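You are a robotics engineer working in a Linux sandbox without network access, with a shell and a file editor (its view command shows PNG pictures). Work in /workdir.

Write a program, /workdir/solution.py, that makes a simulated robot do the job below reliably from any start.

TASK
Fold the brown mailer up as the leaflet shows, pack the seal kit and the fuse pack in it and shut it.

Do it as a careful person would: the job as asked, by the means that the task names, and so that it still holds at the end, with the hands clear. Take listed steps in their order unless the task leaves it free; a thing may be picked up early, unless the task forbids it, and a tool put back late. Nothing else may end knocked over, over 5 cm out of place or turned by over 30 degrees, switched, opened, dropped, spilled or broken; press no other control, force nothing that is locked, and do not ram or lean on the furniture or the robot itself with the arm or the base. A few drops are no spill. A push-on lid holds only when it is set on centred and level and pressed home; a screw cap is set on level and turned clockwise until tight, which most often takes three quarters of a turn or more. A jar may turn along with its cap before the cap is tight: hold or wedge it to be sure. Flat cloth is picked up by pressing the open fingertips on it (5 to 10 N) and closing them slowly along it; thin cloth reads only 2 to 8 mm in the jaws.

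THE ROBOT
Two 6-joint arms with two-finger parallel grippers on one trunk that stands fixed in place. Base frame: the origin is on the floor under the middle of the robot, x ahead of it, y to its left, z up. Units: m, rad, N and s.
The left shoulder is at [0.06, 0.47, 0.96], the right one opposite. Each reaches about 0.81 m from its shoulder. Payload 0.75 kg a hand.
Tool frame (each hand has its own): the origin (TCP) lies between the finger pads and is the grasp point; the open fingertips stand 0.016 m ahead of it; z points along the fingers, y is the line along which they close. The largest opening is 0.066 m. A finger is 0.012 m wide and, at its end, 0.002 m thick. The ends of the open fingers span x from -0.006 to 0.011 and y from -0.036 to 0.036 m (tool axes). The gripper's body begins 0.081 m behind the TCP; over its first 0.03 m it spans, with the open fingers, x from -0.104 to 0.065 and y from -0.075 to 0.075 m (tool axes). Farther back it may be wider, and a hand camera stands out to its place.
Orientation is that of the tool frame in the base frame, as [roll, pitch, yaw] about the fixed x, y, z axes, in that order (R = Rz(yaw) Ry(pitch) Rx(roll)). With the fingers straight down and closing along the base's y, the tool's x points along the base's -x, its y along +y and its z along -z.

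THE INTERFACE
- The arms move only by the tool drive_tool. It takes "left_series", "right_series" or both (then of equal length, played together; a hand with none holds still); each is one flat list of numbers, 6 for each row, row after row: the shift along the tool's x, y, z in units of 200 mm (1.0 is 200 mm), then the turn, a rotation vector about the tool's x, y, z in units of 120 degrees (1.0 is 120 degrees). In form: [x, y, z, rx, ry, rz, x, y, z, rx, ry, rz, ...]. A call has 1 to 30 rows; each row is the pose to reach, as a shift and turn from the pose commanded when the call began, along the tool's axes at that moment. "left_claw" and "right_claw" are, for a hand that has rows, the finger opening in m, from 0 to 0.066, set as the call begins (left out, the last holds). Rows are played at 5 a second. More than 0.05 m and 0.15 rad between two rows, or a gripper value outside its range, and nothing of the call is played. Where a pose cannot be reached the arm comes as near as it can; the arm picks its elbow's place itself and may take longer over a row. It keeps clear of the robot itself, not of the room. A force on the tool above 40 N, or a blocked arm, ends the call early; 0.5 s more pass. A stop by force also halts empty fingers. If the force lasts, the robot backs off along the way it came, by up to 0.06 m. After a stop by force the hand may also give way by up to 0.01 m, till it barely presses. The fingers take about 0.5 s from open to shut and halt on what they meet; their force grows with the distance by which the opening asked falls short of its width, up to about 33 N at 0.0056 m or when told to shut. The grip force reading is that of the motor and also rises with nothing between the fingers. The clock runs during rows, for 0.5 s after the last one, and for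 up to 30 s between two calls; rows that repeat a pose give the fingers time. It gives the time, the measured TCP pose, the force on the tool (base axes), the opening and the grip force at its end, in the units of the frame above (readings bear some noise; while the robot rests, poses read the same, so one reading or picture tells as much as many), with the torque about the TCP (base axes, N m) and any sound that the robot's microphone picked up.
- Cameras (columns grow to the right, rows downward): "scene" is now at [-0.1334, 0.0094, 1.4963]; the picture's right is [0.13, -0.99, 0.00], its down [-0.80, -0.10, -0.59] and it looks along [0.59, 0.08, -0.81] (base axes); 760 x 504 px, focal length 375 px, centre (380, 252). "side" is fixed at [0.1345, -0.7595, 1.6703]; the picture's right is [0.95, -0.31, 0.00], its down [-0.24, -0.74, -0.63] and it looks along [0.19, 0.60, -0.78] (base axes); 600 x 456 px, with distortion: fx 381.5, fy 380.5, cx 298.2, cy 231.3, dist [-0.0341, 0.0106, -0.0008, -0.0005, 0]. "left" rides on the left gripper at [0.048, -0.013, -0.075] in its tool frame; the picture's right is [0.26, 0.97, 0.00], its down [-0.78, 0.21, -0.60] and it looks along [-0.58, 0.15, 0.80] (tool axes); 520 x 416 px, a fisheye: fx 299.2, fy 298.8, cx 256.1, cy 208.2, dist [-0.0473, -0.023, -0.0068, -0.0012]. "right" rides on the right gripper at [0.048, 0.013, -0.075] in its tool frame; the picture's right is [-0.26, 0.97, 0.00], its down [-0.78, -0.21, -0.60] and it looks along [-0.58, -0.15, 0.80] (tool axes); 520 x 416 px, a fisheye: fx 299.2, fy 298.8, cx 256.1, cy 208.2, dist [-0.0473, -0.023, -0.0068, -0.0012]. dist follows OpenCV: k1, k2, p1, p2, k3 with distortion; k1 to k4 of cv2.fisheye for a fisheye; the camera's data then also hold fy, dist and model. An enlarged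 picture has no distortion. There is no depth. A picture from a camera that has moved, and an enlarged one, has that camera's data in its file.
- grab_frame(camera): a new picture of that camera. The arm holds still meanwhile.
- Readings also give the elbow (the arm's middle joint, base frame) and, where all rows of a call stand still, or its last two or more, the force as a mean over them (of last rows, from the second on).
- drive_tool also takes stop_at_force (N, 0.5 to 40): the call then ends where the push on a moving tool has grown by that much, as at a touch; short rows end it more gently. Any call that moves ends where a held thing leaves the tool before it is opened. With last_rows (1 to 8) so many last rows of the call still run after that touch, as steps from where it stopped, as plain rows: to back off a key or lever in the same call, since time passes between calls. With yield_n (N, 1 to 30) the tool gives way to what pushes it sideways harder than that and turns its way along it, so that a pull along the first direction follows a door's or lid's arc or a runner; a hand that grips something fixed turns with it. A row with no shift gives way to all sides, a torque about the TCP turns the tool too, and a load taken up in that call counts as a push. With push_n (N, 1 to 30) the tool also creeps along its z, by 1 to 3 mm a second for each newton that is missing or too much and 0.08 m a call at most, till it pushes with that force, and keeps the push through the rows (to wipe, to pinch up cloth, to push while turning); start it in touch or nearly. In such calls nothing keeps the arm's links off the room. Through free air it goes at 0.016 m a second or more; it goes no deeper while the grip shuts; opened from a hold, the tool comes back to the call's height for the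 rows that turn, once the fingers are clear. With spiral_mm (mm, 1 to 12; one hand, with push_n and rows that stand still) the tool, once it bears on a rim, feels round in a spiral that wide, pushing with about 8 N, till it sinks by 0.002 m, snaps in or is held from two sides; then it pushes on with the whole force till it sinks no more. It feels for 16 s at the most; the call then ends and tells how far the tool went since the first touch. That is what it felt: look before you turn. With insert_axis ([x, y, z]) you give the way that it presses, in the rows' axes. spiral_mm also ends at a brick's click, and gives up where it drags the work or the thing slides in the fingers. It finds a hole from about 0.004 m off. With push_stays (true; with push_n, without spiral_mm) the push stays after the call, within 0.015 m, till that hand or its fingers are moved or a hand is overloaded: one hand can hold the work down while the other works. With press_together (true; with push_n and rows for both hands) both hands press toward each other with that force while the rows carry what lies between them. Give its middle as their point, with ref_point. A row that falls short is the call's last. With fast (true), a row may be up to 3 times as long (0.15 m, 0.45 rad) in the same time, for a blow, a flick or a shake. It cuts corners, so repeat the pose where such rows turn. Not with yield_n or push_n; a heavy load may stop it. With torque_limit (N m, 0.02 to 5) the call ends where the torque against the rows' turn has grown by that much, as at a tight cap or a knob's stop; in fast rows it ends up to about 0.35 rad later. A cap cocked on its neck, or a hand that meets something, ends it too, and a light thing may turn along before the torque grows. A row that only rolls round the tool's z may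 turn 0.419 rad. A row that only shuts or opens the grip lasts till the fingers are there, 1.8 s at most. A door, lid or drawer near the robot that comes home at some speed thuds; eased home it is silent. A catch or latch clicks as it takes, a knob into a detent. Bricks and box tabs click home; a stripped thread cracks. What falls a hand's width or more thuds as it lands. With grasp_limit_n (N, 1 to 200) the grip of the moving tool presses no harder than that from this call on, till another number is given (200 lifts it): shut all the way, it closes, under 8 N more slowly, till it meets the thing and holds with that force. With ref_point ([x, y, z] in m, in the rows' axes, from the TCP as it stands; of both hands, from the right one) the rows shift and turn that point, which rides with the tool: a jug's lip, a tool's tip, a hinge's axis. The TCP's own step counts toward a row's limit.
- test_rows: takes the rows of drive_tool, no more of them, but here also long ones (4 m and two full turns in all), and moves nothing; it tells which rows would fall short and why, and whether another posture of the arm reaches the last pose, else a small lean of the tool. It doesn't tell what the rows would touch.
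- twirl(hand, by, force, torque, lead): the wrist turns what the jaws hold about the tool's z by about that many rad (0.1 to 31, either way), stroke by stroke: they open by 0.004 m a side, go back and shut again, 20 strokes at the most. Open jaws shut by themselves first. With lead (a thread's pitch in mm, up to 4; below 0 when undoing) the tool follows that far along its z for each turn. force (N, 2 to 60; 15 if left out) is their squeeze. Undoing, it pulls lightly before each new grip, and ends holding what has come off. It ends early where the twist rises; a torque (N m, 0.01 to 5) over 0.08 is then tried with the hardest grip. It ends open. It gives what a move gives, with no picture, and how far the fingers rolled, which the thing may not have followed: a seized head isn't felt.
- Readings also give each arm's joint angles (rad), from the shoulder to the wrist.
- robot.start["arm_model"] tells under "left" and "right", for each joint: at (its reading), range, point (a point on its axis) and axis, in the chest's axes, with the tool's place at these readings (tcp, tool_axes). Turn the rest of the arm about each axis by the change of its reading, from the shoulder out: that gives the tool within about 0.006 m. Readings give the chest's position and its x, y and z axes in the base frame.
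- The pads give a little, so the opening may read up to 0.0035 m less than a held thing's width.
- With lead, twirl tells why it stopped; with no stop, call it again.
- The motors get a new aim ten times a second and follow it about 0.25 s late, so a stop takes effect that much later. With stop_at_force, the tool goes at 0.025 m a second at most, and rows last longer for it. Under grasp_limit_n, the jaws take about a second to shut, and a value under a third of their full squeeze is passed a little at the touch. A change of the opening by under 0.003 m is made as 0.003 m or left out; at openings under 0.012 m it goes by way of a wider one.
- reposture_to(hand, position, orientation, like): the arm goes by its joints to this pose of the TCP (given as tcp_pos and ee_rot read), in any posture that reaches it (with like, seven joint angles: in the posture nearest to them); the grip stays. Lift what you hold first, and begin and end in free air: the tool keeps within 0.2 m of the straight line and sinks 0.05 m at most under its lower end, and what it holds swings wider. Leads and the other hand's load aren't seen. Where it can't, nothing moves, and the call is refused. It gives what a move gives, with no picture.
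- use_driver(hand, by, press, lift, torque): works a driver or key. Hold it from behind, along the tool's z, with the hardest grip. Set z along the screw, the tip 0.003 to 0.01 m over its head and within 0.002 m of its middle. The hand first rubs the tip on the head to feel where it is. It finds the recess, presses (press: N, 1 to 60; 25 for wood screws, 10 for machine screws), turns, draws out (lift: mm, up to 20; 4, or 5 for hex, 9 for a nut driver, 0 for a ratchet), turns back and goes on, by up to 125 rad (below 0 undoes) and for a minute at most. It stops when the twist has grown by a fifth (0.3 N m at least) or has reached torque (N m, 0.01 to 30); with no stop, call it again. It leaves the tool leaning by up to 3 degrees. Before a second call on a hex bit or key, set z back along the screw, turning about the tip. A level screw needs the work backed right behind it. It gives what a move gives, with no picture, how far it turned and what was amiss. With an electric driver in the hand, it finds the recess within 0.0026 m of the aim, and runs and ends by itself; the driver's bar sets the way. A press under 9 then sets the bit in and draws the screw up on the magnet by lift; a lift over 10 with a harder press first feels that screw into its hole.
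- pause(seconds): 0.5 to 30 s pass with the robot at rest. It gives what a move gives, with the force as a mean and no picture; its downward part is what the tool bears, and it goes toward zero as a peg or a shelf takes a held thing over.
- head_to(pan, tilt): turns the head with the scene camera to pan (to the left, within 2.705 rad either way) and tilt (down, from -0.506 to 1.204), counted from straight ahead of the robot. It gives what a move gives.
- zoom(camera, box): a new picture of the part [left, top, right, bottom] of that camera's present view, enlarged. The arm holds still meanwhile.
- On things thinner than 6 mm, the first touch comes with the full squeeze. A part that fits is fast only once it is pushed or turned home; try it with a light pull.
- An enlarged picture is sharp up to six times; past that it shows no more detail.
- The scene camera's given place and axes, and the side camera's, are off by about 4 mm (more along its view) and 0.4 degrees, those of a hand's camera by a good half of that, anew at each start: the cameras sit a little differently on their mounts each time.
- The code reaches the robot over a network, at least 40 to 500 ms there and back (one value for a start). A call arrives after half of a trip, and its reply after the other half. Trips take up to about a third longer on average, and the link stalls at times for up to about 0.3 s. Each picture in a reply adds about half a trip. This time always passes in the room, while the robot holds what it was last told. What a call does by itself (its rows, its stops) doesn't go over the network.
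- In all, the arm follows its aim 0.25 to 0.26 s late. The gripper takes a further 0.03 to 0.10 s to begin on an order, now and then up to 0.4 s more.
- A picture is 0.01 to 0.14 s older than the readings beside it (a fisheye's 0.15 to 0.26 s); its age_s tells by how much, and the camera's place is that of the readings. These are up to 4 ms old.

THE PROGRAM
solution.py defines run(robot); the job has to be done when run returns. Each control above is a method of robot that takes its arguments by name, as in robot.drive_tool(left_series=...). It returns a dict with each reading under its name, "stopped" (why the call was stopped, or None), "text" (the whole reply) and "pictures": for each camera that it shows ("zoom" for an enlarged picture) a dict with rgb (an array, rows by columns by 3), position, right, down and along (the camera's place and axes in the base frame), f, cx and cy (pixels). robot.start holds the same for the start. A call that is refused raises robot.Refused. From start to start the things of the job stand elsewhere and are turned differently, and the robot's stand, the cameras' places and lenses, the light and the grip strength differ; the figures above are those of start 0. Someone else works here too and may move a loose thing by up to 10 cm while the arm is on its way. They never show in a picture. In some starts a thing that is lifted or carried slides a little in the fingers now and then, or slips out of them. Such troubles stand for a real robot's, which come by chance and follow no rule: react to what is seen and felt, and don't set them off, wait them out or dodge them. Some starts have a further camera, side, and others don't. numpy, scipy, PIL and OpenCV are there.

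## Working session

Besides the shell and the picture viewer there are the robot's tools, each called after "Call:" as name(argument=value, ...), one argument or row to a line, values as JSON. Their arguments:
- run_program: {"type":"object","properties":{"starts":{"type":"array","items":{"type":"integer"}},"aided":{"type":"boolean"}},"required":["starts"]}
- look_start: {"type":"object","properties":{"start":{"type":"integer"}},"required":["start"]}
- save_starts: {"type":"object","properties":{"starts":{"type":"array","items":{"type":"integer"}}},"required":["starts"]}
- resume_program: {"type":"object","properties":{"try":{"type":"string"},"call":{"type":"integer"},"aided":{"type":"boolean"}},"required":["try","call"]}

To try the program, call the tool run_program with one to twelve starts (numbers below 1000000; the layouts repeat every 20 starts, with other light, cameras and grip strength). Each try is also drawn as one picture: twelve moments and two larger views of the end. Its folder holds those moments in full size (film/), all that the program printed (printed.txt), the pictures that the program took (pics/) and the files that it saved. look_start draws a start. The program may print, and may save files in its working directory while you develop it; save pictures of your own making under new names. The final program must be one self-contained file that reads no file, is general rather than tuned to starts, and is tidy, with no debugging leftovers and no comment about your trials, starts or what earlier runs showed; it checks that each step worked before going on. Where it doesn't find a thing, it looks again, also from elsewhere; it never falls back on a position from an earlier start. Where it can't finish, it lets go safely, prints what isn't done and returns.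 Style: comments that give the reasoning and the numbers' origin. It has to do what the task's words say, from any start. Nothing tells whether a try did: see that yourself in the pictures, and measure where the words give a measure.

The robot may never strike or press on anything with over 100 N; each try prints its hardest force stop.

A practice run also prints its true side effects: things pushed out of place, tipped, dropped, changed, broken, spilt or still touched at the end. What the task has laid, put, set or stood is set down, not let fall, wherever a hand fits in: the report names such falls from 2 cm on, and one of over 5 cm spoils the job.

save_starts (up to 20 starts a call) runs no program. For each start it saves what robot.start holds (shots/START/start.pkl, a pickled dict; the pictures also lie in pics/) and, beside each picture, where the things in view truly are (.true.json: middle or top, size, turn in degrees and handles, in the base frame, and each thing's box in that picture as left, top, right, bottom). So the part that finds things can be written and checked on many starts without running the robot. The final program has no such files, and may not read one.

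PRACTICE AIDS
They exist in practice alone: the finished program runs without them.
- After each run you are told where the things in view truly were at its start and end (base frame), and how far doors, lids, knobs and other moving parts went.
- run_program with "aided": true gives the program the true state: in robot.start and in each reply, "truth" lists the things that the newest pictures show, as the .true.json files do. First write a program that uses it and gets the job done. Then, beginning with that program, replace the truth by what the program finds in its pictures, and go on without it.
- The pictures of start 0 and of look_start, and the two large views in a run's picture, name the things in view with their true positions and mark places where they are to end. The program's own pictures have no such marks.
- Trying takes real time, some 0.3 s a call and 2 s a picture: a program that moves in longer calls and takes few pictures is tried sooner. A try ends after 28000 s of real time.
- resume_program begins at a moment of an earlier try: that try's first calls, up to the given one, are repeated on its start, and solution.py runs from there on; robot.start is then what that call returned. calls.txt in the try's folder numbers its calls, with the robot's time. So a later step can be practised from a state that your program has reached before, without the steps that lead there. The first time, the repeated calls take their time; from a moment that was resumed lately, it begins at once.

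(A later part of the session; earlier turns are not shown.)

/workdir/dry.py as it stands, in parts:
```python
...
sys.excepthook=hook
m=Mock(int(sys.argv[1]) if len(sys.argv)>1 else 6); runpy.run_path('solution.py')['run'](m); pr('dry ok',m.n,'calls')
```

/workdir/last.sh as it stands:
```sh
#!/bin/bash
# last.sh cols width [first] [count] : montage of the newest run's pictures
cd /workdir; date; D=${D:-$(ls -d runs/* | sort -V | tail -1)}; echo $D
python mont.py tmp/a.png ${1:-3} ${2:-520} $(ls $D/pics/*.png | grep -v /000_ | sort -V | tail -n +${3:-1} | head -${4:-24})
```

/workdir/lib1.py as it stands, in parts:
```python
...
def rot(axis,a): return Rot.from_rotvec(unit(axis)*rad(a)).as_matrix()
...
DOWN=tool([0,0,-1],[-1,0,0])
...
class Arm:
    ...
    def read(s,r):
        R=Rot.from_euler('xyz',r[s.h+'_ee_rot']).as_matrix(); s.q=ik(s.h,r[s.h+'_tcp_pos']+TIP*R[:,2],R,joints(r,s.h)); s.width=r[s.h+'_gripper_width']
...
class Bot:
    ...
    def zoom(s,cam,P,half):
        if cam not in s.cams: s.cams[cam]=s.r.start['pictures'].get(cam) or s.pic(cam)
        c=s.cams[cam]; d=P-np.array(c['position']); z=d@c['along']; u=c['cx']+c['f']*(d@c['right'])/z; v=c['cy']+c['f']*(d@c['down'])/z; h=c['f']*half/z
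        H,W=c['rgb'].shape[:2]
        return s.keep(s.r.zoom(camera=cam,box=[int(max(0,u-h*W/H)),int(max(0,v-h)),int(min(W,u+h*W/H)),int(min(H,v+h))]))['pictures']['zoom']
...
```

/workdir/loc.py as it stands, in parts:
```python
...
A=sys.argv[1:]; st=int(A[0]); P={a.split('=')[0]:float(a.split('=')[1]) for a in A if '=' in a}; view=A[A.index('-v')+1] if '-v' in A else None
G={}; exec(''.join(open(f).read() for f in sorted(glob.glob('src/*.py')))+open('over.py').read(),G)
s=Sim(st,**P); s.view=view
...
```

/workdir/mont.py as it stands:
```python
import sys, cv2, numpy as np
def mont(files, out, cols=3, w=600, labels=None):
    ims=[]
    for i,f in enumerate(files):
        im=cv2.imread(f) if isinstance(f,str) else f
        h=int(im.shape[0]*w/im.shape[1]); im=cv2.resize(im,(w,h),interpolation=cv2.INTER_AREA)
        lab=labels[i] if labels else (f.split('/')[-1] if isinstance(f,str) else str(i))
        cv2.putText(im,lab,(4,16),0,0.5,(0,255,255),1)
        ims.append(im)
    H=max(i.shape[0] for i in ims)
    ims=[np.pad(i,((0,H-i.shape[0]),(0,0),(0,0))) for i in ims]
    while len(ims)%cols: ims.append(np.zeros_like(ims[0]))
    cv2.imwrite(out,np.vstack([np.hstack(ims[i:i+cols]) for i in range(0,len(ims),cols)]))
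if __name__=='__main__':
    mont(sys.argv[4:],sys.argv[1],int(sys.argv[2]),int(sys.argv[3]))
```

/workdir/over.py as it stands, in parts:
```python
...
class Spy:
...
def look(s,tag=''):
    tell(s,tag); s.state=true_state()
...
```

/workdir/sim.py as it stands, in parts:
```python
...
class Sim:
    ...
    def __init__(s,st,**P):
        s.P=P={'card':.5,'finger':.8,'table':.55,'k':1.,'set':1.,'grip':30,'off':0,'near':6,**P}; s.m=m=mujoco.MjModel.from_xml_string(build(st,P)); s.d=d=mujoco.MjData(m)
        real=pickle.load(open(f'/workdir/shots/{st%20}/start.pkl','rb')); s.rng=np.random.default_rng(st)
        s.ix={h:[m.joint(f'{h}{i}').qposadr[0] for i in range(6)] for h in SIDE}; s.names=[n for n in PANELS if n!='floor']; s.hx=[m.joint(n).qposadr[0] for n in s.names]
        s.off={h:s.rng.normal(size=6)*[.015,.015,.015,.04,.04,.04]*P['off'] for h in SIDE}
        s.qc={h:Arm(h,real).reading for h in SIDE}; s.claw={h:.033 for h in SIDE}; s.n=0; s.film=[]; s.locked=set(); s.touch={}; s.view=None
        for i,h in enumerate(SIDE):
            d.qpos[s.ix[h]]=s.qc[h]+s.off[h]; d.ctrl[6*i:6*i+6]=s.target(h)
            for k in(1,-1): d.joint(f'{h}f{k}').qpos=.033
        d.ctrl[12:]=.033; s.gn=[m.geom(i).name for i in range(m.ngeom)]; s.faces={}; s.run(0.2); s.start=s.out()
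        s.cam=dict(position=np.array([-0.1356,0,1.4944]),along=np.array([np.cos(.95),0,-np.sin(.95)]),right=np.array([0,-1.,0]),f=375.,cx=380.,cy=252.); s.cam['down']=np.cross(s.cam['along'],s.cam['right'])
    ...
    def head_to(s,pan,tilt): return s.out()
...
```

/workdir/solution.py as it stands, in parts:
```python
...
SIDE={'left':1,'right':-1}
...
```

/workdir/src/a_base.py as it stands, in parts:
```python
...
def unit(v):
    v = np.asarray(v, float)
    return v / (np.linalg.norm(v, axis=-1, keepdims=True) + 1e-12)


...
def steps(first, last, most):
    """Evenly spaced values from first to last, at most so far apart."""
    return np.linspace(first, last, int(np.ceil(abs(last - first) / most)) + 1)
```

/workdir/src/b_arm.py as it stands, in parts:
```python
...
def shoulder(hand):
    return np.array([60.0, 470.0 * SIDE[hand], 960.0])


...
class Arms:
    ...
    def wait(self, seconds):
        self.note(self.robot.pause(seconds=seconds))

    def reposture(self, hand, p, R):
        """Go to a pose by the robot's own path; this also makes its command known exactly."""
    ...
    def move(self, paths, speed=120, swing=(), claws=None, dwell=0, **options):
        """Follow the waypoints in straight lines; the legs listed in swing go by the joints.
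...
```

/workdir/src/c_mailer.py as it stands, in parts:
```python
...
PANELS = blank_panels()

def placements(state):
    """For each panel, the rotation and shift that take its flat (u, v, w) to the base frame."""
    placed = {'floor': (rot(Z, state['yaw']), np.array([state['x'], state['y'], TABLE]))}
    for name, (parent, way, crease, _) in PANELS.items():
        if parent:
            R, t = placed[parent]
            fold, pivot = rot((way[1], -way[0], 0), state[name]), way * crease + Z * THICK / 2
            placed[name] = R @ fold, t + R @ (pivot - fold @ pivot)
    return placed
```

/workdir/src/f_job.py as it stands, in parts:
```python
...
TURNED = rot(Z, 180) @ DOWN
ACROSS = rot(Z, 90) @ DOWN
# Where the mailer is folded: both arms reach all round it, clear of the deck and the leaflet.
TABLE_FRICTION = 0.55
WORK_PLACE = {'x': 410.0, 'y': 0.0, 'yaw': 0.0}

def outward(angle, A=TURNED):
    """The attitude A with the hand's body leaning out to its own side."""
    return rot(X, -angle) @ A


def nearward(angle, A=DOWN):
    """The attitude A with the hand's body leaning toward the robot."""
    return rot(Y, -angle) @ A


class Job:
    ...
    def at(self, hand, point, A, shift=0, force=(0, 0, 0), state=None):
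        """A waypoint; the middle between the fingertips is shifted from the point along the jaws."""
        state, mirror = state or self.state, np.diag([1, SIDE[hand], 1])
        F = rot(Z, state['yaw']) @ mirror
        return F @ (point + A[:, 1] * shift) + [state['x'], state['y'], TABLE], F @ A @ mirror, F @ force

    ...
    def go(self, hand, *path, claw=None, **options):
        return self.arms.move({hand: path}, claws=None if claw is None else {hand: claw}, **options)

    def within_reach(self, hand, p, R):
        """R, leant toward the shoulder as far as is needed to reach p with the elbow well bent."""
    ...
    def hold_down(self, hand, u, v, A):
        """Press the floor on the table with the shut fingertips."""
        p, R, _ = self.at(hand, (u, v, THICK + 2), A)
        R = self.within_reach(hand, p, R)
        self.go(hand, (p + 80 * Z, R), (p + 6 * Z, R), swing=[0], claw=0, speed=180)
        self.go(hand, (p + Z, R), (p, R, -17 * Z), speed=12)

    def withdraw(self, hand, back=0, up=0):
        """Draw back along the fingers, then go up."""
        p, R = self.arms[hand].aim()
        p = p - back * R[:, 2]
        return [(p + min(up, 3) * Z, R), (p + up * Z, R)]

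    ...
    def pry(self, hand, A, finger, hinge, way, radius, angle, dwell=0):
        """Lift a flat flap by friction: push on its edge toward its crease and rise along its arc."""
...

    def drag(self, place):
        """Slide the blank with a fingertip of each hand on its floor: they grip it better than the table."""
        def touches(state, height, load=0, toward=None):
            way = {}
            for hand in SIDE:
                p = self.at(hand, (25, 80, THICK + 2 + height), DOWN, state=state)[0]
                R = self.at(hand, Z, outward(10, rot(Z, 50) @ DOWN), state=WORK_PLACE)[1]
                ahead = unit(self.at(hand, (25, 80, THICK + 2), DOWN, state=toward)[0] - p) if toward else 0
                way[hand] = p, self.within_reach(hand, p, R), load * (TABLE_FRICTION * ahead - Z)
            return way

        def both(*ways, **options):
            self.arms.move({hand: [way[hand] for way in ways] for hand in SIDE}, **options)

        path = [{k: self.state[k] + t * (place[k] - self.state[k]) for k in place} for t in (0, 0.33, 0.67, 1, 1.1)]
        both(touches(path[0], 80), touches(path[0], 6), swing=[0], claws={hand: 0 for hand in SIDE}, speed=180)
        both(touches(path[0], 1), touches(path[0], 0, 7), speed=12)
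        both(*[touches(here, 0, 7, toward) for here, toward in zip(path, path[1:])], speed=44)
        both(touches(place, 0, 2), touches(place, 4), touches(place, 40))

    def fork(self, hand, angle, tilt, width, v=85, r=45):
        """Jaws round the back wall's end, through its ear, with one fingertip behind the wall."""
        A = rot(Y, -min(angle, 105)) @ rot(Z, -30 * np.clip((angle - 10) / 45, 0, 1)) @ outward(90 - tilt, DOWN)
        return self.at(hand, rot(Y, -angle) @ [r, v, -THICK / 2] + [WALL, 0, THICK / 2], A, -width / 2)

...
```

```bash
cd /workdir; cat > real.py <<'E'
"""real.py steps... : build solution.py for an aided run"""
import sys,glob
src=''.join(open(f).read() for f in sorted(glob.glob('src/*.py')))+open('over.py').read()
src+='''
KNOWN={343:([-3.3,-17.6,26.1,-28.9,-57.5,6.6],[0.7,0.1,-3.7,0.1,3.1,2.8]),329:([15.1,5.6,-6.4,-35.5,23.4,3.8],[-13.6,-8.2,4.9,46.5,5.3,-27])}
def run(robot):
    j=Job(Spy(robot)); j.look('begin')
    for h,o in zip(SIDE,KNOWN[343]): j.arms[h].offset=np.array(o)/1000
    j.arms['left'].offset[1]+=0.003
    j.robot.head_to(pan=0.,tilt=0.95)
    for h in SIDE: j.arms.reposture(h,np.array([380,300.*SIDE[h],920]),DOWN)
    def pic(): j.robot.zoom(camera='scene',box=[270,160,490,306])
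    def side(): j.robot.zoom(camera='side',box=[190,100,400,260])
    try:
'''+''.join('        %s\n'%a for a in sys.argv[1:])+'''    except Failed as e: print('FAILED',e)
'''
open('solution.py','w').write(src)
E
grep -n "def begin6" -A12 lib1.py; sed -i 's/def drag(self, place):/def drag(self, place, speed=44, N=7):/; s/zip(path, path\[1:\])\], speed=44)/zip(path, path[1:])], speed=speed)/; s/touches(path\[0\], 0, 7)/touches(path[0], 0, N)/; s/touches(here, 0, 7, toward)/touches(here, 0, N, toward)/' src/f_job.py
python real.py "j.drag(dict(x=295,y=0,yaw=0),44); j.look('44')" "j.drag(dict(x=295,y=40,yaw=-15),20); j.look('20')" "j.drag(dict(x=295,y=-10,yaw=5),44,4); j.look('44 4N')" "j.raise_back(); pic(); side()"
```

```text
103:def begin6(robot):
104-    b=Bot(robot); b.frame()
105-    b.arm['left'].off=np.array([-3.3,-17.6,26.1,-28.9,-57.5,6.6])/1000; b.arm['right'].off=np.array([0.7,0.1,-3.7,0.1,3.1,2.8])/1000
106-    for h in SIDE: b.home(h,np.array([0.35,0.25*SIDE[h],0.92]),DOWN)
107-    return b
108-def low(R,w): return min((R@[x,y,0] for x in(-.006,.006) for y in(-w/2-0.002,w/2+0.002)),key=lambda v:v[2])[2]
109-def finger(b,R,push,w=0.066):
110-    s=np.sign(R[:,1]@b.D(*push)); o=R[:,1]*s*(w/2 if w else -0.002); o[2]=-low(R,w)
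111-    return lambda u,v,z,f=(0,0,0):(b.P(u,v,z)+o,R,b.D(*f))
112-def edge(b,h,R,u,v,n,F,gap=6,w=0.066):
113-    n=unit(n); W=finger(b,R,n,w); G=lambda wp,**k:b.go(**{h:wp},**k); at=lambda d,z,f=(0,0,0):W(u-n[0]*d,v-n[1]*d,z,f)
114-    G(at(gap,30),joint=True,claw={h:w},step=0.02); G(at(gap,5),step=0.005); G(at(gap,-1,(0,0,-1)),step=0.002)
115-    z0=(b.arm[h].pose()[0]-at(gap,0)[0])[2]*1000
```

Call:
run_program(
  starts=[6],
  aided=true,
)

```text
start 6: the program ran to its end; ended at 66 s after 32 calls; force stops 0; side effects: spares mailer is still touched; spares mailer back is still touched; spares mailer left back ear is still touched; picture: runs/021_start6/film.png
truly, at the start (base frame, m): brown mailer middle [0.343, -0.005, 0.741], turned -83.0 degrees; seal kit middle [0.539, 0.279, 0.749], turned 55.0 degrees; brown mailer inside top [0.347, -0.004, 0.743], turned -83.0 degrees; fuse pack middle [0.5, -0.23, 0.749], turned -88.0 degrees; brown mailer left outer wall middle [0.327, 0.124, 0.741], turned to -0.0 degrees (shut 90.0, open 0.0); brown mailer left wall top middle [0.323, 0.159, 0.741], turned to 0.0 degrees (shut 90.0, open 0.0); brown mailer left inner wall middle [0.318, 0.193, 0.741], turned to 0.0 degrees (shut 90.0, open 0.0); brown mailer left back ear middle [0.416, 0.126, 0.741], turned to 0.0 degrees (shut 90.0, open 0.0); brown mailer left front ear middle [0.239, 0.104, 0.741], turned to -0.0 degrees (shut 90.0, open 0.0); brown mailer back wall middle [0.433, 0.006, 0.741], turned to -0.0 degrees (shut 90.0, open 0.0); brown mailer front wall middle [0.253, -0.016, 0.741], turned to 0.0 degrees (shut 90.0, open 0.0); brown mailer left lid wing middle [0.508, 0.127, 0.741], turned to 0.0 degrees (shut 90.0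, open 0.0); brown mailer lid middle [0.521, 0.017, 0.741], turned to -0.0 degrees (shut 90.0, open 0.0); brown mailer right outer wall middle [0.359, -0.134, 0.741], turned to -0.0 degrees (shut 90.0, open 0.0); brown mailer right back ear middle [0.446, -0.114, 0.741], turned to 0.0 degrees (shut 90.0, open 0.0); brown mailer right front ear middle [0.269, -0.136, 0.741], turned to -0.0 degrees (shut 90.0, open 0.0)
truly, at the end (base frame, m): brown mailer middle [0.312, 0.01, 0.741], turned -89.0 degrees; seal kit middle [0.539, 0.279, 0.749], turned 55.0 degrees; brown mailer inside top [0.316, 0.01, 0.743], turned -89.0 degrees; fuse pack middle [0.5, -0.23, 0.749], turned -88.0 degrees; brown mailer left back ear middle [0.376, 0.13, 0.772], turned to 21.3 degrees (shut 90.0, open 0.0); brown mailer left lid wing middle [0.432, 0.122, 0.845], turned to 0.0 degrees (shut 90.0, open 0.0); brown mailer right outer wall middle [0.315, -0.12, 0.742], turned to 0.0 degrees (shut 90.0, open 0.0); brown mailer left outer wall middle [0.31, 0.14, 0.742], turned to 0.0 degrees (shut 90.0, open 0.0); brown mailer back wall middle [0.388, 0.011, 0.769], turned to 58.9 degrees (shut 90.0, open 0.0); brown mailer left wall top middle [0.309, 0.174, 0.742], turned to 0.0 degrees (shut 90.0, open 0.0); brown mailer front wall middle [0.222, 0.008, 0.742], turned to 0.0 degrees (shut 90.0, open 0.0); brown mailer right back ear middle [0.389, -0.11, 0.767], turned to 0.0 degrees (shut 90.0, open 0.0); brown mailer right front ear middle [0.226, -0.113, 0.742], turned to 0.0 degrees (shut 90.0, open 0.0); brown mailer right wall top middle [0.316, -0.155, 0.742], turned to 0.0 degrees (shut 90.0, open 0.0); brown mailer left inner wall middle [0.308, 0.209, 0.742], turned to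 0.0 degrees (shut 90.0, open 0.0); brown mailer lid middle [0.434, 0.012, 0.845], turned to -0.1 degrees (shut 90.0, open 0.0)
truly, parts that move: brown mailer left outer wall turns from 90 (shut) to 0 (open) degrees: -0 at the start, -0 to -0 on the way, 0 at the end; brown mailer left wall top turns from 90 (shut) to 0 (open) degrees: 0 at the start, 0 to 0 on the way, 0 at the end; brown mailer left inner wall turns from 90 (shut) to 0 (open) degrees: 0 at the start, 0 to 0 on the way, 0 at the end; brown mailer left back ear turns from 90 (shut) to 0 (open) degrees: 0 at the start, 0 to 36.7 on the way, 21.3 at the end; brown mailer left front ear turns from 90 (shut) to 0 (open) degrees: -0 at the start, -0 to -0 on the way, 0 at the end; brown mailer back wall turns from 90 (shut) to 0 (open) degrees: -0 at the start, -0 to 58.9 on the way, 58.9 at the end; brown mailer front wall turns from 90 (shut) to 0 (open) degrees: 0 at the start, 0 to 0 on the way, 0 at the end; brown mailer left lid wing turns from 90 (shut) to 0 (open) degrees: 0 at the start, 0 to 0 on the way, 0 at the end
0 0s begin 343 -5 7.0 |   w 66 66 e 0 0
7 14s 44 332 -4 6.1 |   w 0 0 e 2 2
11 24s 20 318 22 3.2 |   w 0 0 e 1 2
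15 31s 44 4N 312 14 3.2 |   w 0 0 e 2 1
20 40s dragged 309 11 3.2 |   w 0 0 e 3 1
27 54s pried 310 11 2.9 | lbe=13  w 66 0 e 1 3
29 63s under 312 10 1.5 | back=17 lbe=33  w 41 0 e 21 4
30 65s up 312 10 1.2 | back=59 lbe=21  w 41 0 e 25 4
```

```bash
cd /workdir; ./last.sh 2 760; tail -5 runs/021_start6/calls.txt | cut -c1-400
```

```text
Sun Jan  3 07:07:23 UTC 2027
runs/021_start6
28 58.4 s drive_tool
29 62.6 s drive_tool
30 65.3 s drive_tool
31 65.5 s zoom
32 65.7 s zoom
```

View /workdir/tmp/a.png

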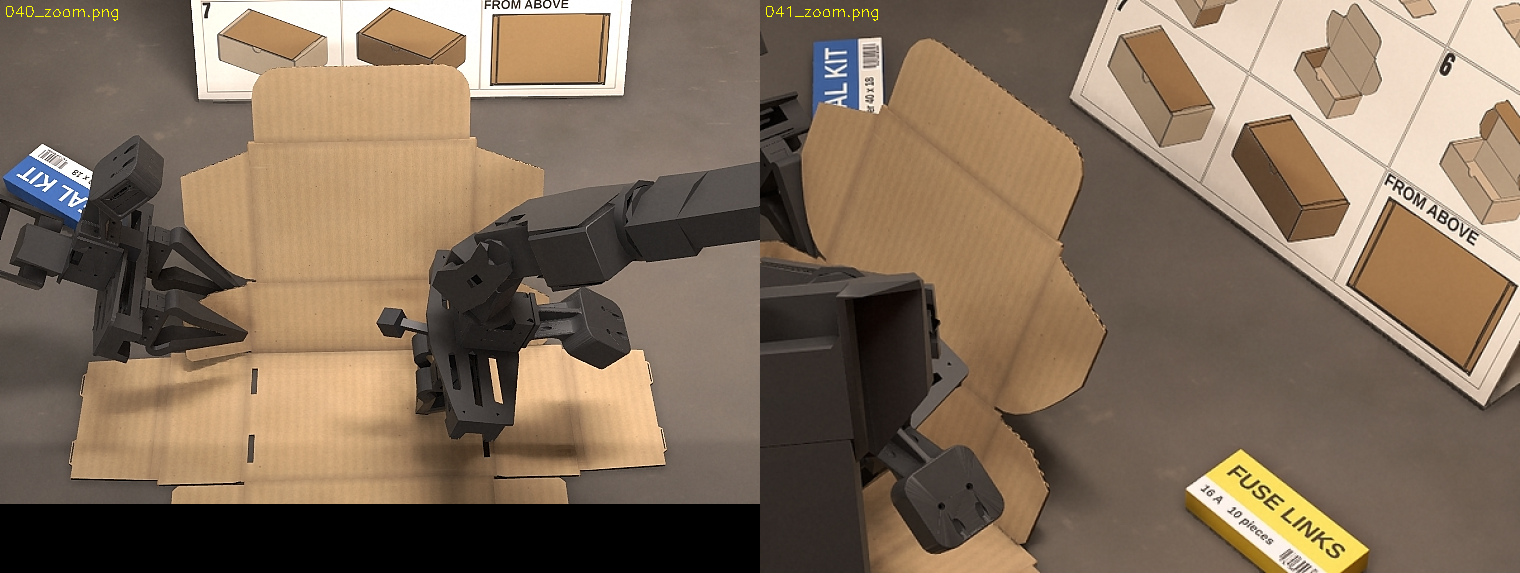

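```bash
cd /workdir
sed -i "s/'finger':.8/'finger':.6/" sim.py
python - <<'E'
s=open('src/f_job.py').read()
i=s.index("    def drag(")
s=s[:i]+'''    def fork(self, hand, angle, width, v=78, r=46, state=None):
        """Jaws round the back wall's end, through its ear, with one fingertip behind the wall."""
        tilt, rise = np.interp(angle, [14, 30, 50, 62], [42, 28, 14, 0]), np.interp(angle, [10, 55], [0, 32])
        A = rot(Y, -min(angle, 100)) @ rot(Z, -rise) @ outward(90 - tilt, DOWN)
        return self.at(hand, rot(Y, -angle) @ [r, v, -THICK / 2] + [WALL, 0, THICK / 2], A, -width / 2, state=state)

    def raise_back(self, hand=None):
        ear = {hand: np.linalg.norm(self.at(hand, (110, 200, 0), DOWN)[0] - shoulder(hand)) for hand in SIDE}
        hand = hand or min(ear, key=ear.get)
        holder = OTHER[hand]
        self.hold_down(holder, 0, 40, outward(10, SLANT))
        self.pry(hand, outward(5, DOWN), 1, (80, END, 0), Y, 55, 32)
        self.look('pried')
        self.go(hand, self.fork(hand, 30, 40, v=175), self.fork(hand, 3, 40, v=160, r=35), claw=40, swing=[0])
        self.go(hand, self.fork(hand, 3, 40, v=140, r=35), self.fork(hand, 12, 40, v=122, r=40), self.fork(hand, 7, 40, v=103), speed=35)
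        self.go(hand, *[self.fork(hand, a, 40, v=101) for a in (14, 30, 50, 60)], speed=60, dwell=5)
        self.look('lifted')
        self.go(hand, *[self.fork(hand, a, 40, v=101) for a in (50, 30, 12)], *[self.fork(hand, a, 40) for a in (12, 30)], speed=60)
        self.look('under')
        self.go(hand, self.fork(hand, 50, 18), claw=18)
        self.go(hand, self.fork(hand, 62, THICK), claw=0, dwell=2)
        self.look('pinched')
        self.go(holder, *self.withdraw(holder, up=40), self.at(holder, (-45, 300, 90), nearward(35), state=WORK_PLACE), swing=[2], speed=200)
        first = dict(self.state)
        way = [self.fork(hand, a, THICK) for a in (75, 90)]
        for t in steps(0.25, 1, 0.25):
            state = {k: first[k] + t * (WORK_PLACE[k] - first[k]) for k in WORK_PLACE}
            way.append(self.fork(hand, 90, THICK, state=state))
        self.go(hand, *way, speed=70)
        self.look('moved')
'''
s=s.replace("TABLE_FRICTION = 0.55\n","").replace("ACROSS = ","SLANT = rot(Z, 50) @ DOWN\nACROSS = ")
open('src/f_job.py','w').write(s)
E
python loc.py 6 - raise_back -v 120,25,600,8,30; for s in $(seq 0 19); do echo "== $s"; python loc.py $s - raise_back | grep -E "touch|WARN|STOP|Failed|moved" | cut -c1-200; done
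```

```text
0 0s begin 343 -5 7.1 |   w 66 66 e 0 0
7 18s pried 343 -5 7.0 | lbe=13  w 66 0 e 1 2
10 30s lifted 343 -5 7.0 | back=41 lid=-4 lbe=50  w 40 0 e 9 1
11 34s under 343 -5 7.0 | back=33 lbe=23  w 40 0 e 6 1
   touch 13 L:d405/L wing=3mm
13 38s pinched 346 -6 5.5 | back=61 lid=8 lbe=10 lw=-21  w 3 0 e 8 2
   touch 14 L:d405/L wing=0mm
   touch 15 L:d405/L wing=1N
15 45s moved 409 -9 -0.6 | front=5 back=84 lid=0 lw=-5 tilt 5 w 3 0 e 2 0
real 5s
== 0
   touch 14 L:d405/L wing=5mm
== 1
   touch 8 deck/R:fish=2mm
   touch 13 R:d405/R wing=3mm
   touch 14 R:d405/R wing=0mm
   touch 15 R:d405/R wing=9.7N
15 47s moved 408 9 0.3 | front=5 back=83 lid=0 rw=-11 tilt 5 w 0 2 e 0 2
== 2
   touch 13 R:d405/R wing=3mm
   touch 14 R:d405/R wing=1mm
   touch 15 R:d405/R wing=6.2N
15 47s moved 408 9 0.6 | front=5 back=84 lid=0 rw=-9 tilt 5 w 0 2 e 0 2
== 3
   touch 13 L:d405/L wing=4mm
== 4
   touch 13 L:d405/L wing=3mm
   touch 14 L:d405/L wing=0mm
   touch 15 L:d405/L wing=2.7N
15 44s moved 409 -10 0.0 | front=5 back=84 lid=1 lbe=8 lw=-5 tilt 5 w 3 0 e 2 0
== 5
   touch 13 R:d405/R wing=3mm
   touch 14 R:d405/R wing=0.5N
   touch 15 R:d405/R wing=2.7N
15 42s moved 406 7 1.8 | front=5 back=83 lid=0 rw=-6 tilt 5 w 0 3 e 0 2
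== 6
   touch 13 L:d405/L wing=3mm
   touch 14 L:d405/L wing=0mm
   touch 15 L:d405/L wing=1N
15 45s moved 409 -9 -0.6 | front=5 back=84 lid=0 lw=-5 tilt 5 w 3 0 e 2 0
== 7
   touch 1 deck/R:rail=2mm
   touch 2 deck/R:rail=21.8N
   touch 3 deck/R:rail=23.1N
   touch 4 deck/R:rail=23.6N
   touch 5 deck/R:rail=24.1N
   touch 6 deck/R:rail=24.9N
   touch 7 deck/R:rail=25.3N
   touch 8 deck/R:rail=26.2N
   touch 9 deck/R:rail=26.5N
   touch 10 deck/R:rail=27N
   touch 11 deck/R:rail=27.3N
   touch 12 deck/R:rail=27.4N
   touch 13 deck/R:rail=27.5N
   touch 14 deck/R:rail=1.8N
15 45s moved 245 -0 -3.2 |   w 0 0 e 0 0
== 8
   STOP 8 row 9 {'left': array([46.,  9., 25.]), 'right': array([-0., -1., 24.])}
   touch 8 deck/L:finger1=44.7N
STOP 8 force
Failed: a pose is out of the left arm's reach(1, array([-0.97,  0.49,  2.41, -3.06,  0.61,  1.76]))
== 9
   touch 13 L:d405/L wing=3mm
   touch 14 L:d405/L wing=0mm
   touch 15 L:d405/L wing=0.1N
15 42s moved 400 -4 -4.7 | front=5 back=81 lid=-0 lbe=14 lw=-4 tilt 5 w 3 0 e 1 0
== 10
   touch 13 R:d405/R wing=3mm
   touch 14 R:d405/R wing=1mm
   touch 15 R:d405/R wing=1mm
15 43s moved 399 4 5.3 | front=4 back=82 lid=-0 rbe=15 rw=-4 tilt 5 w 0 3 e 0 1
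== 11
   STOP 8 row 9 {'left': array([-0.,  1., 24.]), 'right': array([ 52., -20.,  48.])}
   touch 8 deck/R:finger-1=52.1N
STOP 8 force
Failed: a pose is out of the right arm's reach(1, array([ 0.93,  0.48,  2.49,  3.06,  0.67, -1.69]))
== 12
   touch 13 L:d405/L wing=3mm
   touch 14 L:d405/L wing=0.4N
   touch 15 L:d405/L wing=6N
15 47s moved 403 -6 -3.2 | front=5 back=82 lid=0 lbe=12 lw=-6 tilt 5 w 3 0 e 2 0
== 13
   touch 13 R:d405/R wing=3mm
== 14
   touch 13 R:d405/R wing=4mm
   touch 14 R:d405/R wing=1mm
   touch 15 R:d405/R wing=0mm
15 42s moved 411 10 -0.3 | front=5 back=84 lid=-0 rbe=7 rw=-5 tilt 5 w 0 3 e 0 2
== 15
Failed: a pose is out of the right arm's reach(1, array([ 1.01,  0.48,  2.53, -3.07,  0.72, -1.68]))
== 16
   touch 13 L:d405/L wing=2mm
   touch 14 L:d405/L wing=0mm
   touch 15 L:d405/L wing=0mm
15 42s moved 399 -3 -5.2 | front=5 back=81 lid=-0 lbe=15 lw=-4 tilt 5 w 3 0 e 1 0
== 17
   touch 13 R:d405/R wing=3mm
   touch 14 R:d405/R wing=0mm
   touch 15 R:d405/R wing=2.8N
15 43s moved 399 3 5.2 | front=5 back=81 lid=-0 rbe=14 rw=-4 tilt 5 w 0 3 e 0 1
== 18
   touch 8 seal kit/L:rail=1.3N
   touch 13 L:d405/L wing=4mm
== 19
   touch 13 R:d405/R wing=3mm
```

```bash
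cd /workdir; python - <<'E'
s=open('src/f_job.py').read()
i=s.index("    def fork(")
s=s[:i]+'''    def slide_blank(self):
        """Clamp the flat blank between two fingertips at the ends of its back ears, and slide it."""
        def clamp(state, gap, height, squeeze=0, load=0, toward=None):
            way = {}
            for hand in SIDE:
                point = (78, 150 + gap, height)
                p, _, force = self.at(hand, point, DOWN, force=(0, -squeeze, -load), state=state)
                R = self.at(hand, point, outward(8, DOWN), state=dict(state, yaw=state['yaw'] / 2))[1]
                R = self.within_reach(hand, p - SIDE[hand] * R[:, 1] * OPEN / 2, R)
                if toward:
                    force += load * unit(self.at(hand, point, DOWN, state=toward)[0] - p)
                way[hand] = p - SIDE[hand] * R[:, 1] * OPEN / 2, R, force
            return way

        def both(*ways, **options):
            self.arms.move({hand: [way[hand] for way in ways] for hand in SIDE}, **options)

        path = [{k: self.state[k] + t * (FIRST_PLACE[k] - self.state[k]) for k in FIRST_PLACE} for t in (0, 0.33, 0.67, 1, 1.1)]
        both(clamp(path[0], 10, 80), clamp(path[0], 10, 7), swing=[0], claws={hand: OPEN for hand in SIDE}, speed=180)
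        both(clamp(path[0], 8, 0, 0, 1), clamp(path[0], 0, 0, 3, 1), clamp(path[0], 0, 0, 7, 1), speed=12)
        both(*[clamp(here, 0, 0, 7, 2, toward) for here, toward in zip(path, path[1:])], speed=44)
        both(clamp(FIRST_PLACE, 0, 0, 3), clamp(FIRST_PLACE, 10, 2), clamp(FIRST_PLACE, 12, 50), speed=60)

    def fork(self, hand, angle, width, v=83, r=45, state=None):
        """Jaws round the back wall's end, through its ear, with one fingertip behind the wall."""
        tilt, rise = np.interp(angle, [14, 30, 50, 62], [42, 28, 14, 0]), np.interp(angle, [10, 60, 100, 150], [0, 25, 25, 36])
        A = rot(Y, -min(angle, 100)) @ rot(Z, -rise) @ outward(90 - tilt, DOWN)
        return self.at(hand, rot(Y, -angle) @ [r, v, -THICK / 2] + [WALL, 0, THICK / 2], A, -width / 2, state=state)

    def slide(self):
        self.slide_blank()
        self.look('slid')

    def raise_back(self, hand='left'):
        holder = OTHER[hand]
        self.hold_down(holder, 5, 40, outward(10, SLANT))
        self.pry(hand, outward(5, DOWN), 1, (80, END, 0), Y, 55, 32)
        self.look('pried')
        self.go(hand, self.fork(hand, 30, 40, v=175), self.fork(hand, 3, 40, v=160, r=35), claw=40, swing=[0])
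        self.go(hand, self.fork(hand, 3, 40, v=140, r=35), self.fork(hand, 12, 40, v=122, r=40), self.fork(hand, 7, 40, v=103), speed=35)
        self.go(hand, *[self.fork(hand, a, 40, v=101) for a in (14, 30, 50, 62)], speed=60, dwell=5)
        self.look('lifted')
        self.go(hand, *[self.fork(hand, a, 40, v=101) for a in (50, 30, 12)], *[self.fork(hand, a, 40) for a in (12, 30)], speed=60)
        self.look('under')
        self.go(hand, self.fork(hand, 50, 18), claw=18)
        self.go(hand, self.fork(hand, 62, THICK), claw=0, dwell=2)
        self.look('pinched')
        self.go(holder, *self.withdraw(holder, up=40), self.at(holder, (-45, 300, 90), nearward(35), state=WORK_PLACE), swing=[2], speed=200)
        self.go(hand, self.fork(hand, 100, THICK), self.fork(hand, 70, THICK), self.fork(hand, 70, THICK, state=WORK_PLACE), speed=70)
        self.look('moved')
        self.go(hand, self.fork(hand, 70, THICK, state=WORK_PLACE), claw=22)
        self.hold_down(holder, -45, 20, nearward(35))
        self.look('held')
        self.go(hand, *[self.fork(hand, a, 22, r=50) for a in steps(80, 160, 10)], speed=60)
        self.arms.wait(6)
        self.look('over')
        self.go(hand, *[self.fork(hand, a, 22, r=50) for a in steps(145, 80, 15)], self.fork(hand, 80, 22, v=180, r=60))
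        self.go(holder, *self.withdraw(holder, up=60))
        self.look('back')
'''
s=s.replace("WORK_PLACE = {","FIRST_PLACE = {'x': 298.0, 'y': 0.0, 'yaw': 0.0}\nWORK_PLACE = {").replace("< 562","< 575")
open('src/f_job.py','w').write(s)
E
python loc.py 6 - slide raise_back -v 120,25,600,15,40; for s in $(seq 0 19); do echo "== $s" $(python loc.py $s - slide | grep -E "touch|WARN|STOP|Failed|slid|Error" | cut -c1-200); done
```

```text
0 0s begin 343 -5 7.1 |   w 66 66 e 0 0
4 14s slid 298 0 0.0 |   w 66 66 e 0 0
11 27s pried 298 -0 0.0 | lbe=13  w 66 0 e 1 2
14 39s lifted 298 -0 0.0 | back=45 lid=-4 lbe=46  w 40 0 e 8 2
15 44s under 298 -0 0.0 | back=32 lbe=22  w 40 0 e 4 1
17 48s pinched 298 -0 0.0 | back=61 lbe=7  w 3 0 e 2 1
19 56s moved 413 -3 0.0 | front=5 back=65 lid=-2 tilt 5 w 3 0 e 1 0
22 62s held 403 -7 0.0 | front=0 back=53 lbe=20  w 22 0 e 4 2
24 72s over 401 -6 0.9 | back=97 lid=1  w 23 0 e 47 2
   touch 25 L:d405/L wing=6mm
26 78s back 398 -5 2.6 | back=49 lid=-3  w 22 0 e 0 3
real 8s
== 0 4 16s slid 299 -1 0.0 | w 66 66 e 0 0
== 1 4 14s slid 298 1 0.0 | w 66 66 e 0 0
== 2 4 14s slid 298 1 0.3 | w 66 66 e 0 0
== 3 4 15s slid 297 -1 0.0 | rbe=-3 ro=-2 tilt 1 w 66 66 e 0 0
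== 4 4 12s slid 298 -1 0.0 | w 66 66 e 0 0
== 5 4 13s slid 298 1 0.0 | w 66 66 e 0 0
== 6 4 14s slid 298 0 0.0 | w 66 66 e 0 0
== 7 4 11s slid 298 0 0.0 | w 66 66 e 0 0
== 8 STOP 3 row 1 {'left': array([-22., 9., 32.]), 'right': array([ 3., -4., 6.])} STOP 3 force 4 11s slid 296 -4 2.0 | w 66 66 e 2 1
== 9 4 10s slid 299 -2 0.3 | w 66 66 e 0 0
== 10 4 10s slid 298 3 -0.3 | w 66 66 e 0 0
== 11 STOP 3 row 11 {'left': array([ 1., 6., -0.]), 'right': array([-19., -13., 34.])} STOP 3 force 4 12s slid 297 1 -1.5 | w 66 66 e 1 2
== 12 4 15s slid 298 -1 0.3 | w 66 66 e 0 0
== 13 4 12s slid 298 2 0.0 | w 66 66 e 0 0
== 14 4 11s slid 298 -1 0.3 | w 66 66 e 0 0
== 15 STOP 3 row 1 {'left': array([ 3., 5., -0.]), 'right': array([-22., -7., 32.])} STOP 3 force STOP 4 row 4 {'left': array([ 1., 4., -0.]), 'right': array([-26., -8., 43.])} STOP 4 force 4 9s slid 288 22 -17.8 | w 66 66 e 0 0
== 16 4 10s slid 299 -2 0.0 | w 66 66 e 0 0
== 17 4 11s slid 299 2 0.0 | w 66 66 e 0 0
== 18 4 13s slid 299 -1 0.3 | w 66 66 e 0 0
== 19 4 12s slid 298 2 0.0 | w 66 66 e 0 0
```

View /workdir/tmp/a.png

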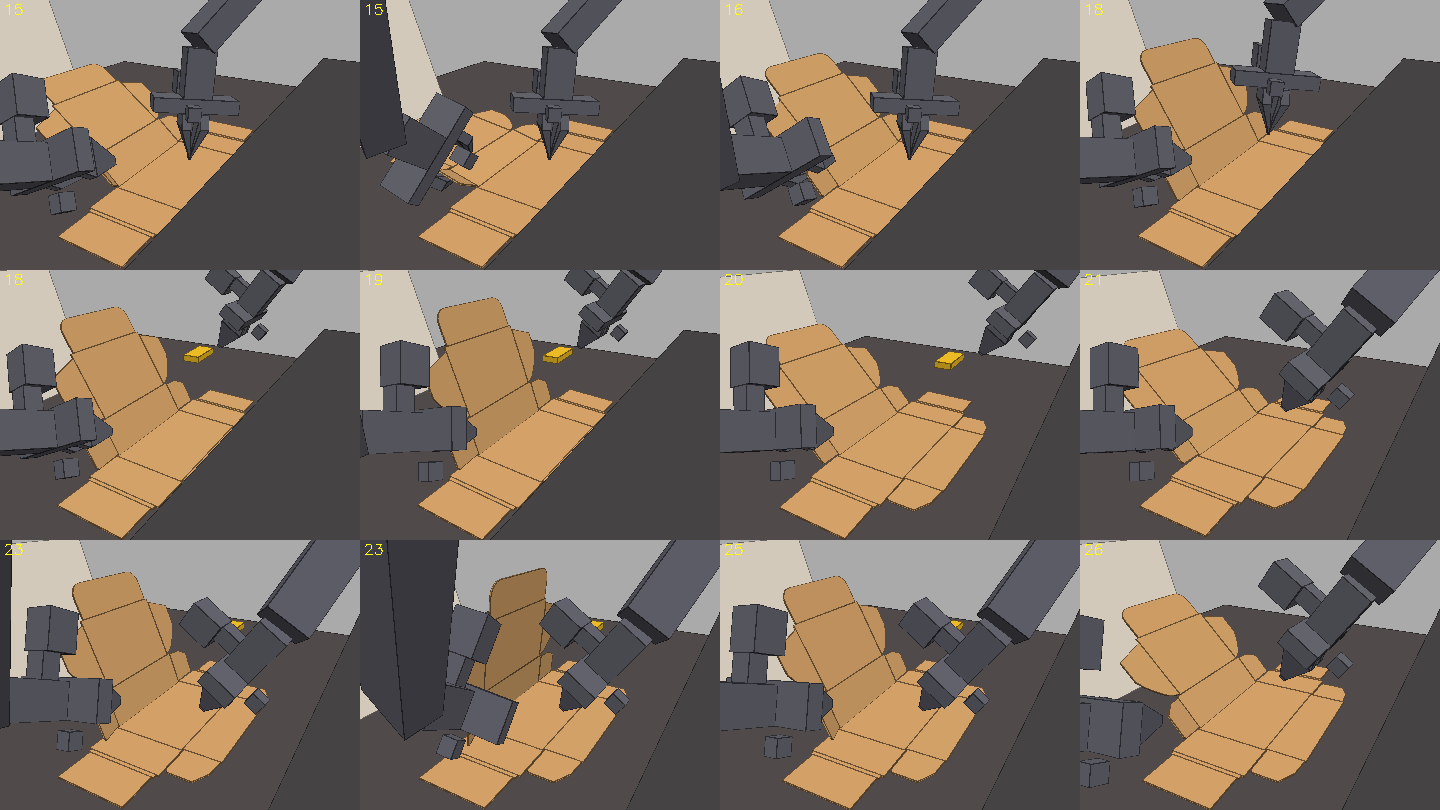

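```bash
cd /workdir; python - <<'E'
s=open('src/f_job.py').read()
s=s.replace("def clamp(state, gap, height, squeeze=0, load=0, toward=None):","def clamp(state, gap, height, squeeze=0, load=0):")
s=s.replace("""                if toward:
                    force += load * unit(self.at(hand, point, DOWN, state=toward)[0] - p)
""","").replace("(0, 0.33, 0.67, 1, 1.1)]","steps(0, 1, 0.34)]")
s=s.replace("both(*[clamp(here, 0, 0, 7, 2, toward) for here, toward in zip(path, path[1:])], speed=44)","both(*[clamp(here, -0.5, 7, 7) for here in path], speed=44)")
s=s.replace("both(clamp(FIRST_PLACE, 0, 0, 3), clamp(FIRST_PLACE, 10, 2),","both(clamp(FIRST_PLACE, 0, 5, 3), clamp(FIRST_PLACE, 10, 5),")
s=s.replace("def fork(self, hand, angle, width, v=83, r=45, state=None):","def fork(self, hand, angle, width, v=83, r=45, push=0, state=None):")
s=s.replace("A, -width / 2, state=state)","A, -width / 2, rot(Y, -angle)[:, 2] * push, state)")
s=s.replace("self.fork(hand, a, 40, v=101) for a in (14, 30, 50, 62)","self.fork(hand, a, 40, v=101, push=spring('back', a) / 45 + 1) for a in (14, 30, 50, 62)")
s=s.replace("self.fork(hand, a, 22, r=50) for a in steps(80, 160, 10)","self.fork(hand, a, 22, r=50, push=spring('back', a) / 50 + max(0, a - 110) / 15) for a in steps(80, 155, 10)")
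s=s.replace("self.fork(hand, a, 22, r=50) for a in steps(145, 80, 15)","self.fork(hand, a, 22, r=50, push=(a - 80) / 15) for a in steps(145, 80, 15)")
open('src/f_job.py','w').write(s)
s=open('src/c_mailer.py').read()
s=s.replace('''def placements(''','''def spring(name, angle):
    """The moment (N mm) with which a fresh crease resists; about 45 % of a fold is elastic."""
    outline = PANELS[name][3]
    return np.linalg.norm(outline[0] - outline[-1]) * np.radians(0.45 * angle + 7)


def placements(''')
open('src/c_mailer.py','w').write(s)
E
python loc.py 6 - slide raise_back trace=23 -v 100,15,500,19,40; for s in 3 8 11 15; do echo "== $s" $(python loc.py $s - slide | grep -E "touch|WARN|STOP|Failed|slid|Error" | cut -c1-200); done
```

```text
0 0s begin 343 -5 7.1 |   w 66 66 e 0 0
4 14s slid 298 -0 0.0 |   w 66 66 e 0 0
11 27s pried 298 -0 -0.3 | lbe=13  w 66 0 e 1 2
14 39s lifted 298 -0 0.0 | back=55 lid=-3 lbe=41  w 40 0 e 3 2
15 44s under 298 -0 0.0 | back=33 lbe=22  w 40 0 e 3 1
17 47s pinched 298 -0 0.3 | back=61 lbe=7  w 3 0 e 2 2
19 56s moved 414 -2 0.0 | front=5 back=64 lid=-1 tilt 5 w 2 0 e 1 0
22 62s held 403 -7 0.0 | front=0 back=53 lid=-3 lbe=18  w 22 0 e 4 2
     0 [ 1.2  1.1 -1.2] [-1.2 -2.  20.6] x=403 y=-7 back=56 lid=-4 left back ear=18
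     1 [ 1.3  2.1 -0.9] [-1.1 -2.1 20.6] x=403 y=-7 back=65 lid=-3 left back ear=18 left wing=-4
     2 [ 2.   1.3 -0.8] [-1.1 -2.  20.5] x=403 y=-7 back=76 left back ear=18
     3 [ 2.4  1.  -0.8] [-1.3 -2.1 20.9] x=403 y=-7 back=83 left back ear=18
     4 [ 2.9  0.7 -0.9] [-1.4 -2.1 20.9] x=403 y=-7 back=88 left back ear=18
     5 [ 3.2  0.6 -0.7] [-1.4 -2.1 21. ] x=403 y=-7 back=92 left back ear=18
     6 [ 5.1 -1.1 -1.3] [-1.6 -2.4 21.3] x=403 y=-7 back=96 left back ear=18
     7 [ 8.8 -3.8  0.4] [-4.5 -5.8 29.9] x=402 y=-7 back=97 left back ear=18
     8 [ 8.8 -1.4 -2.4] [-6.8 -6.  29.8] x=401 y=-7 back=100 left back ear=18
     9 [10.1 -2.8  3.5] [-4.2 -4.7 27.1] x=400 y=-6 back=100 left back ear=18
     10 [11.1 -3.1  6.7] [-4.5 -5.  28.3] x=400 y=-6 back=103 left back ear=17 left outer=-2 left top=2
     11 [11.8 -3.  10.4] [-4.4 -4.9 28.1] x=400 y=-6 back=103 left back ear=17 left outer=-2 left top=2
     12 [12.6 -3.3 11.5] [-3.3 -3.3 25.5] x=400 y=-6 back=104 left back ear=17 left outer=-2 left top=2
     13 [12.9 -3.3 11.8] [-2.9 -3.4 23.7] x=400 y=-6 back=104 left back ear=17 left outer=-2 left top=2
   touch 23 L:d405/L wing=4.7N L:rail/L wing=5mm
   touch 24 L:rail/L wing=6mm L:d405/L wing=5.6N
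24 72s over 400 -6 1.8 | back=104 lid=1 lbe=15 lo=-2 lt=2 tilt 1 w 23 0 e 36 3
   STOP 25 row 0 {'left': array([13., -5.,  5.]), 'right': array([-8., -8., 36.])}
   touch 25 lid/R:d405=2mm R:d405/tuck=5mm L:rail/L wing=6mm L:d405/L wing=0mm
STOP 25 force
   touch 26 L:rail/L wing=5mm
26 75s back 372 -16 12.1 | back=66 lid=3 lbe=10 lw=11 lt=0  w 22 0 e 6 27
real 8s
== 3 4 15s slid 298 1 -0.6 | w 66 66 e 0 0
== 8 4 12s slid 298 0 0.0 | w 66 66 e 0 0
== 11 4 12s slid 298 0 0.0 | w 66 66 e 0 0
== 15 4 12s slid 298 0 0.0 | w 66 66 e 0 0
```

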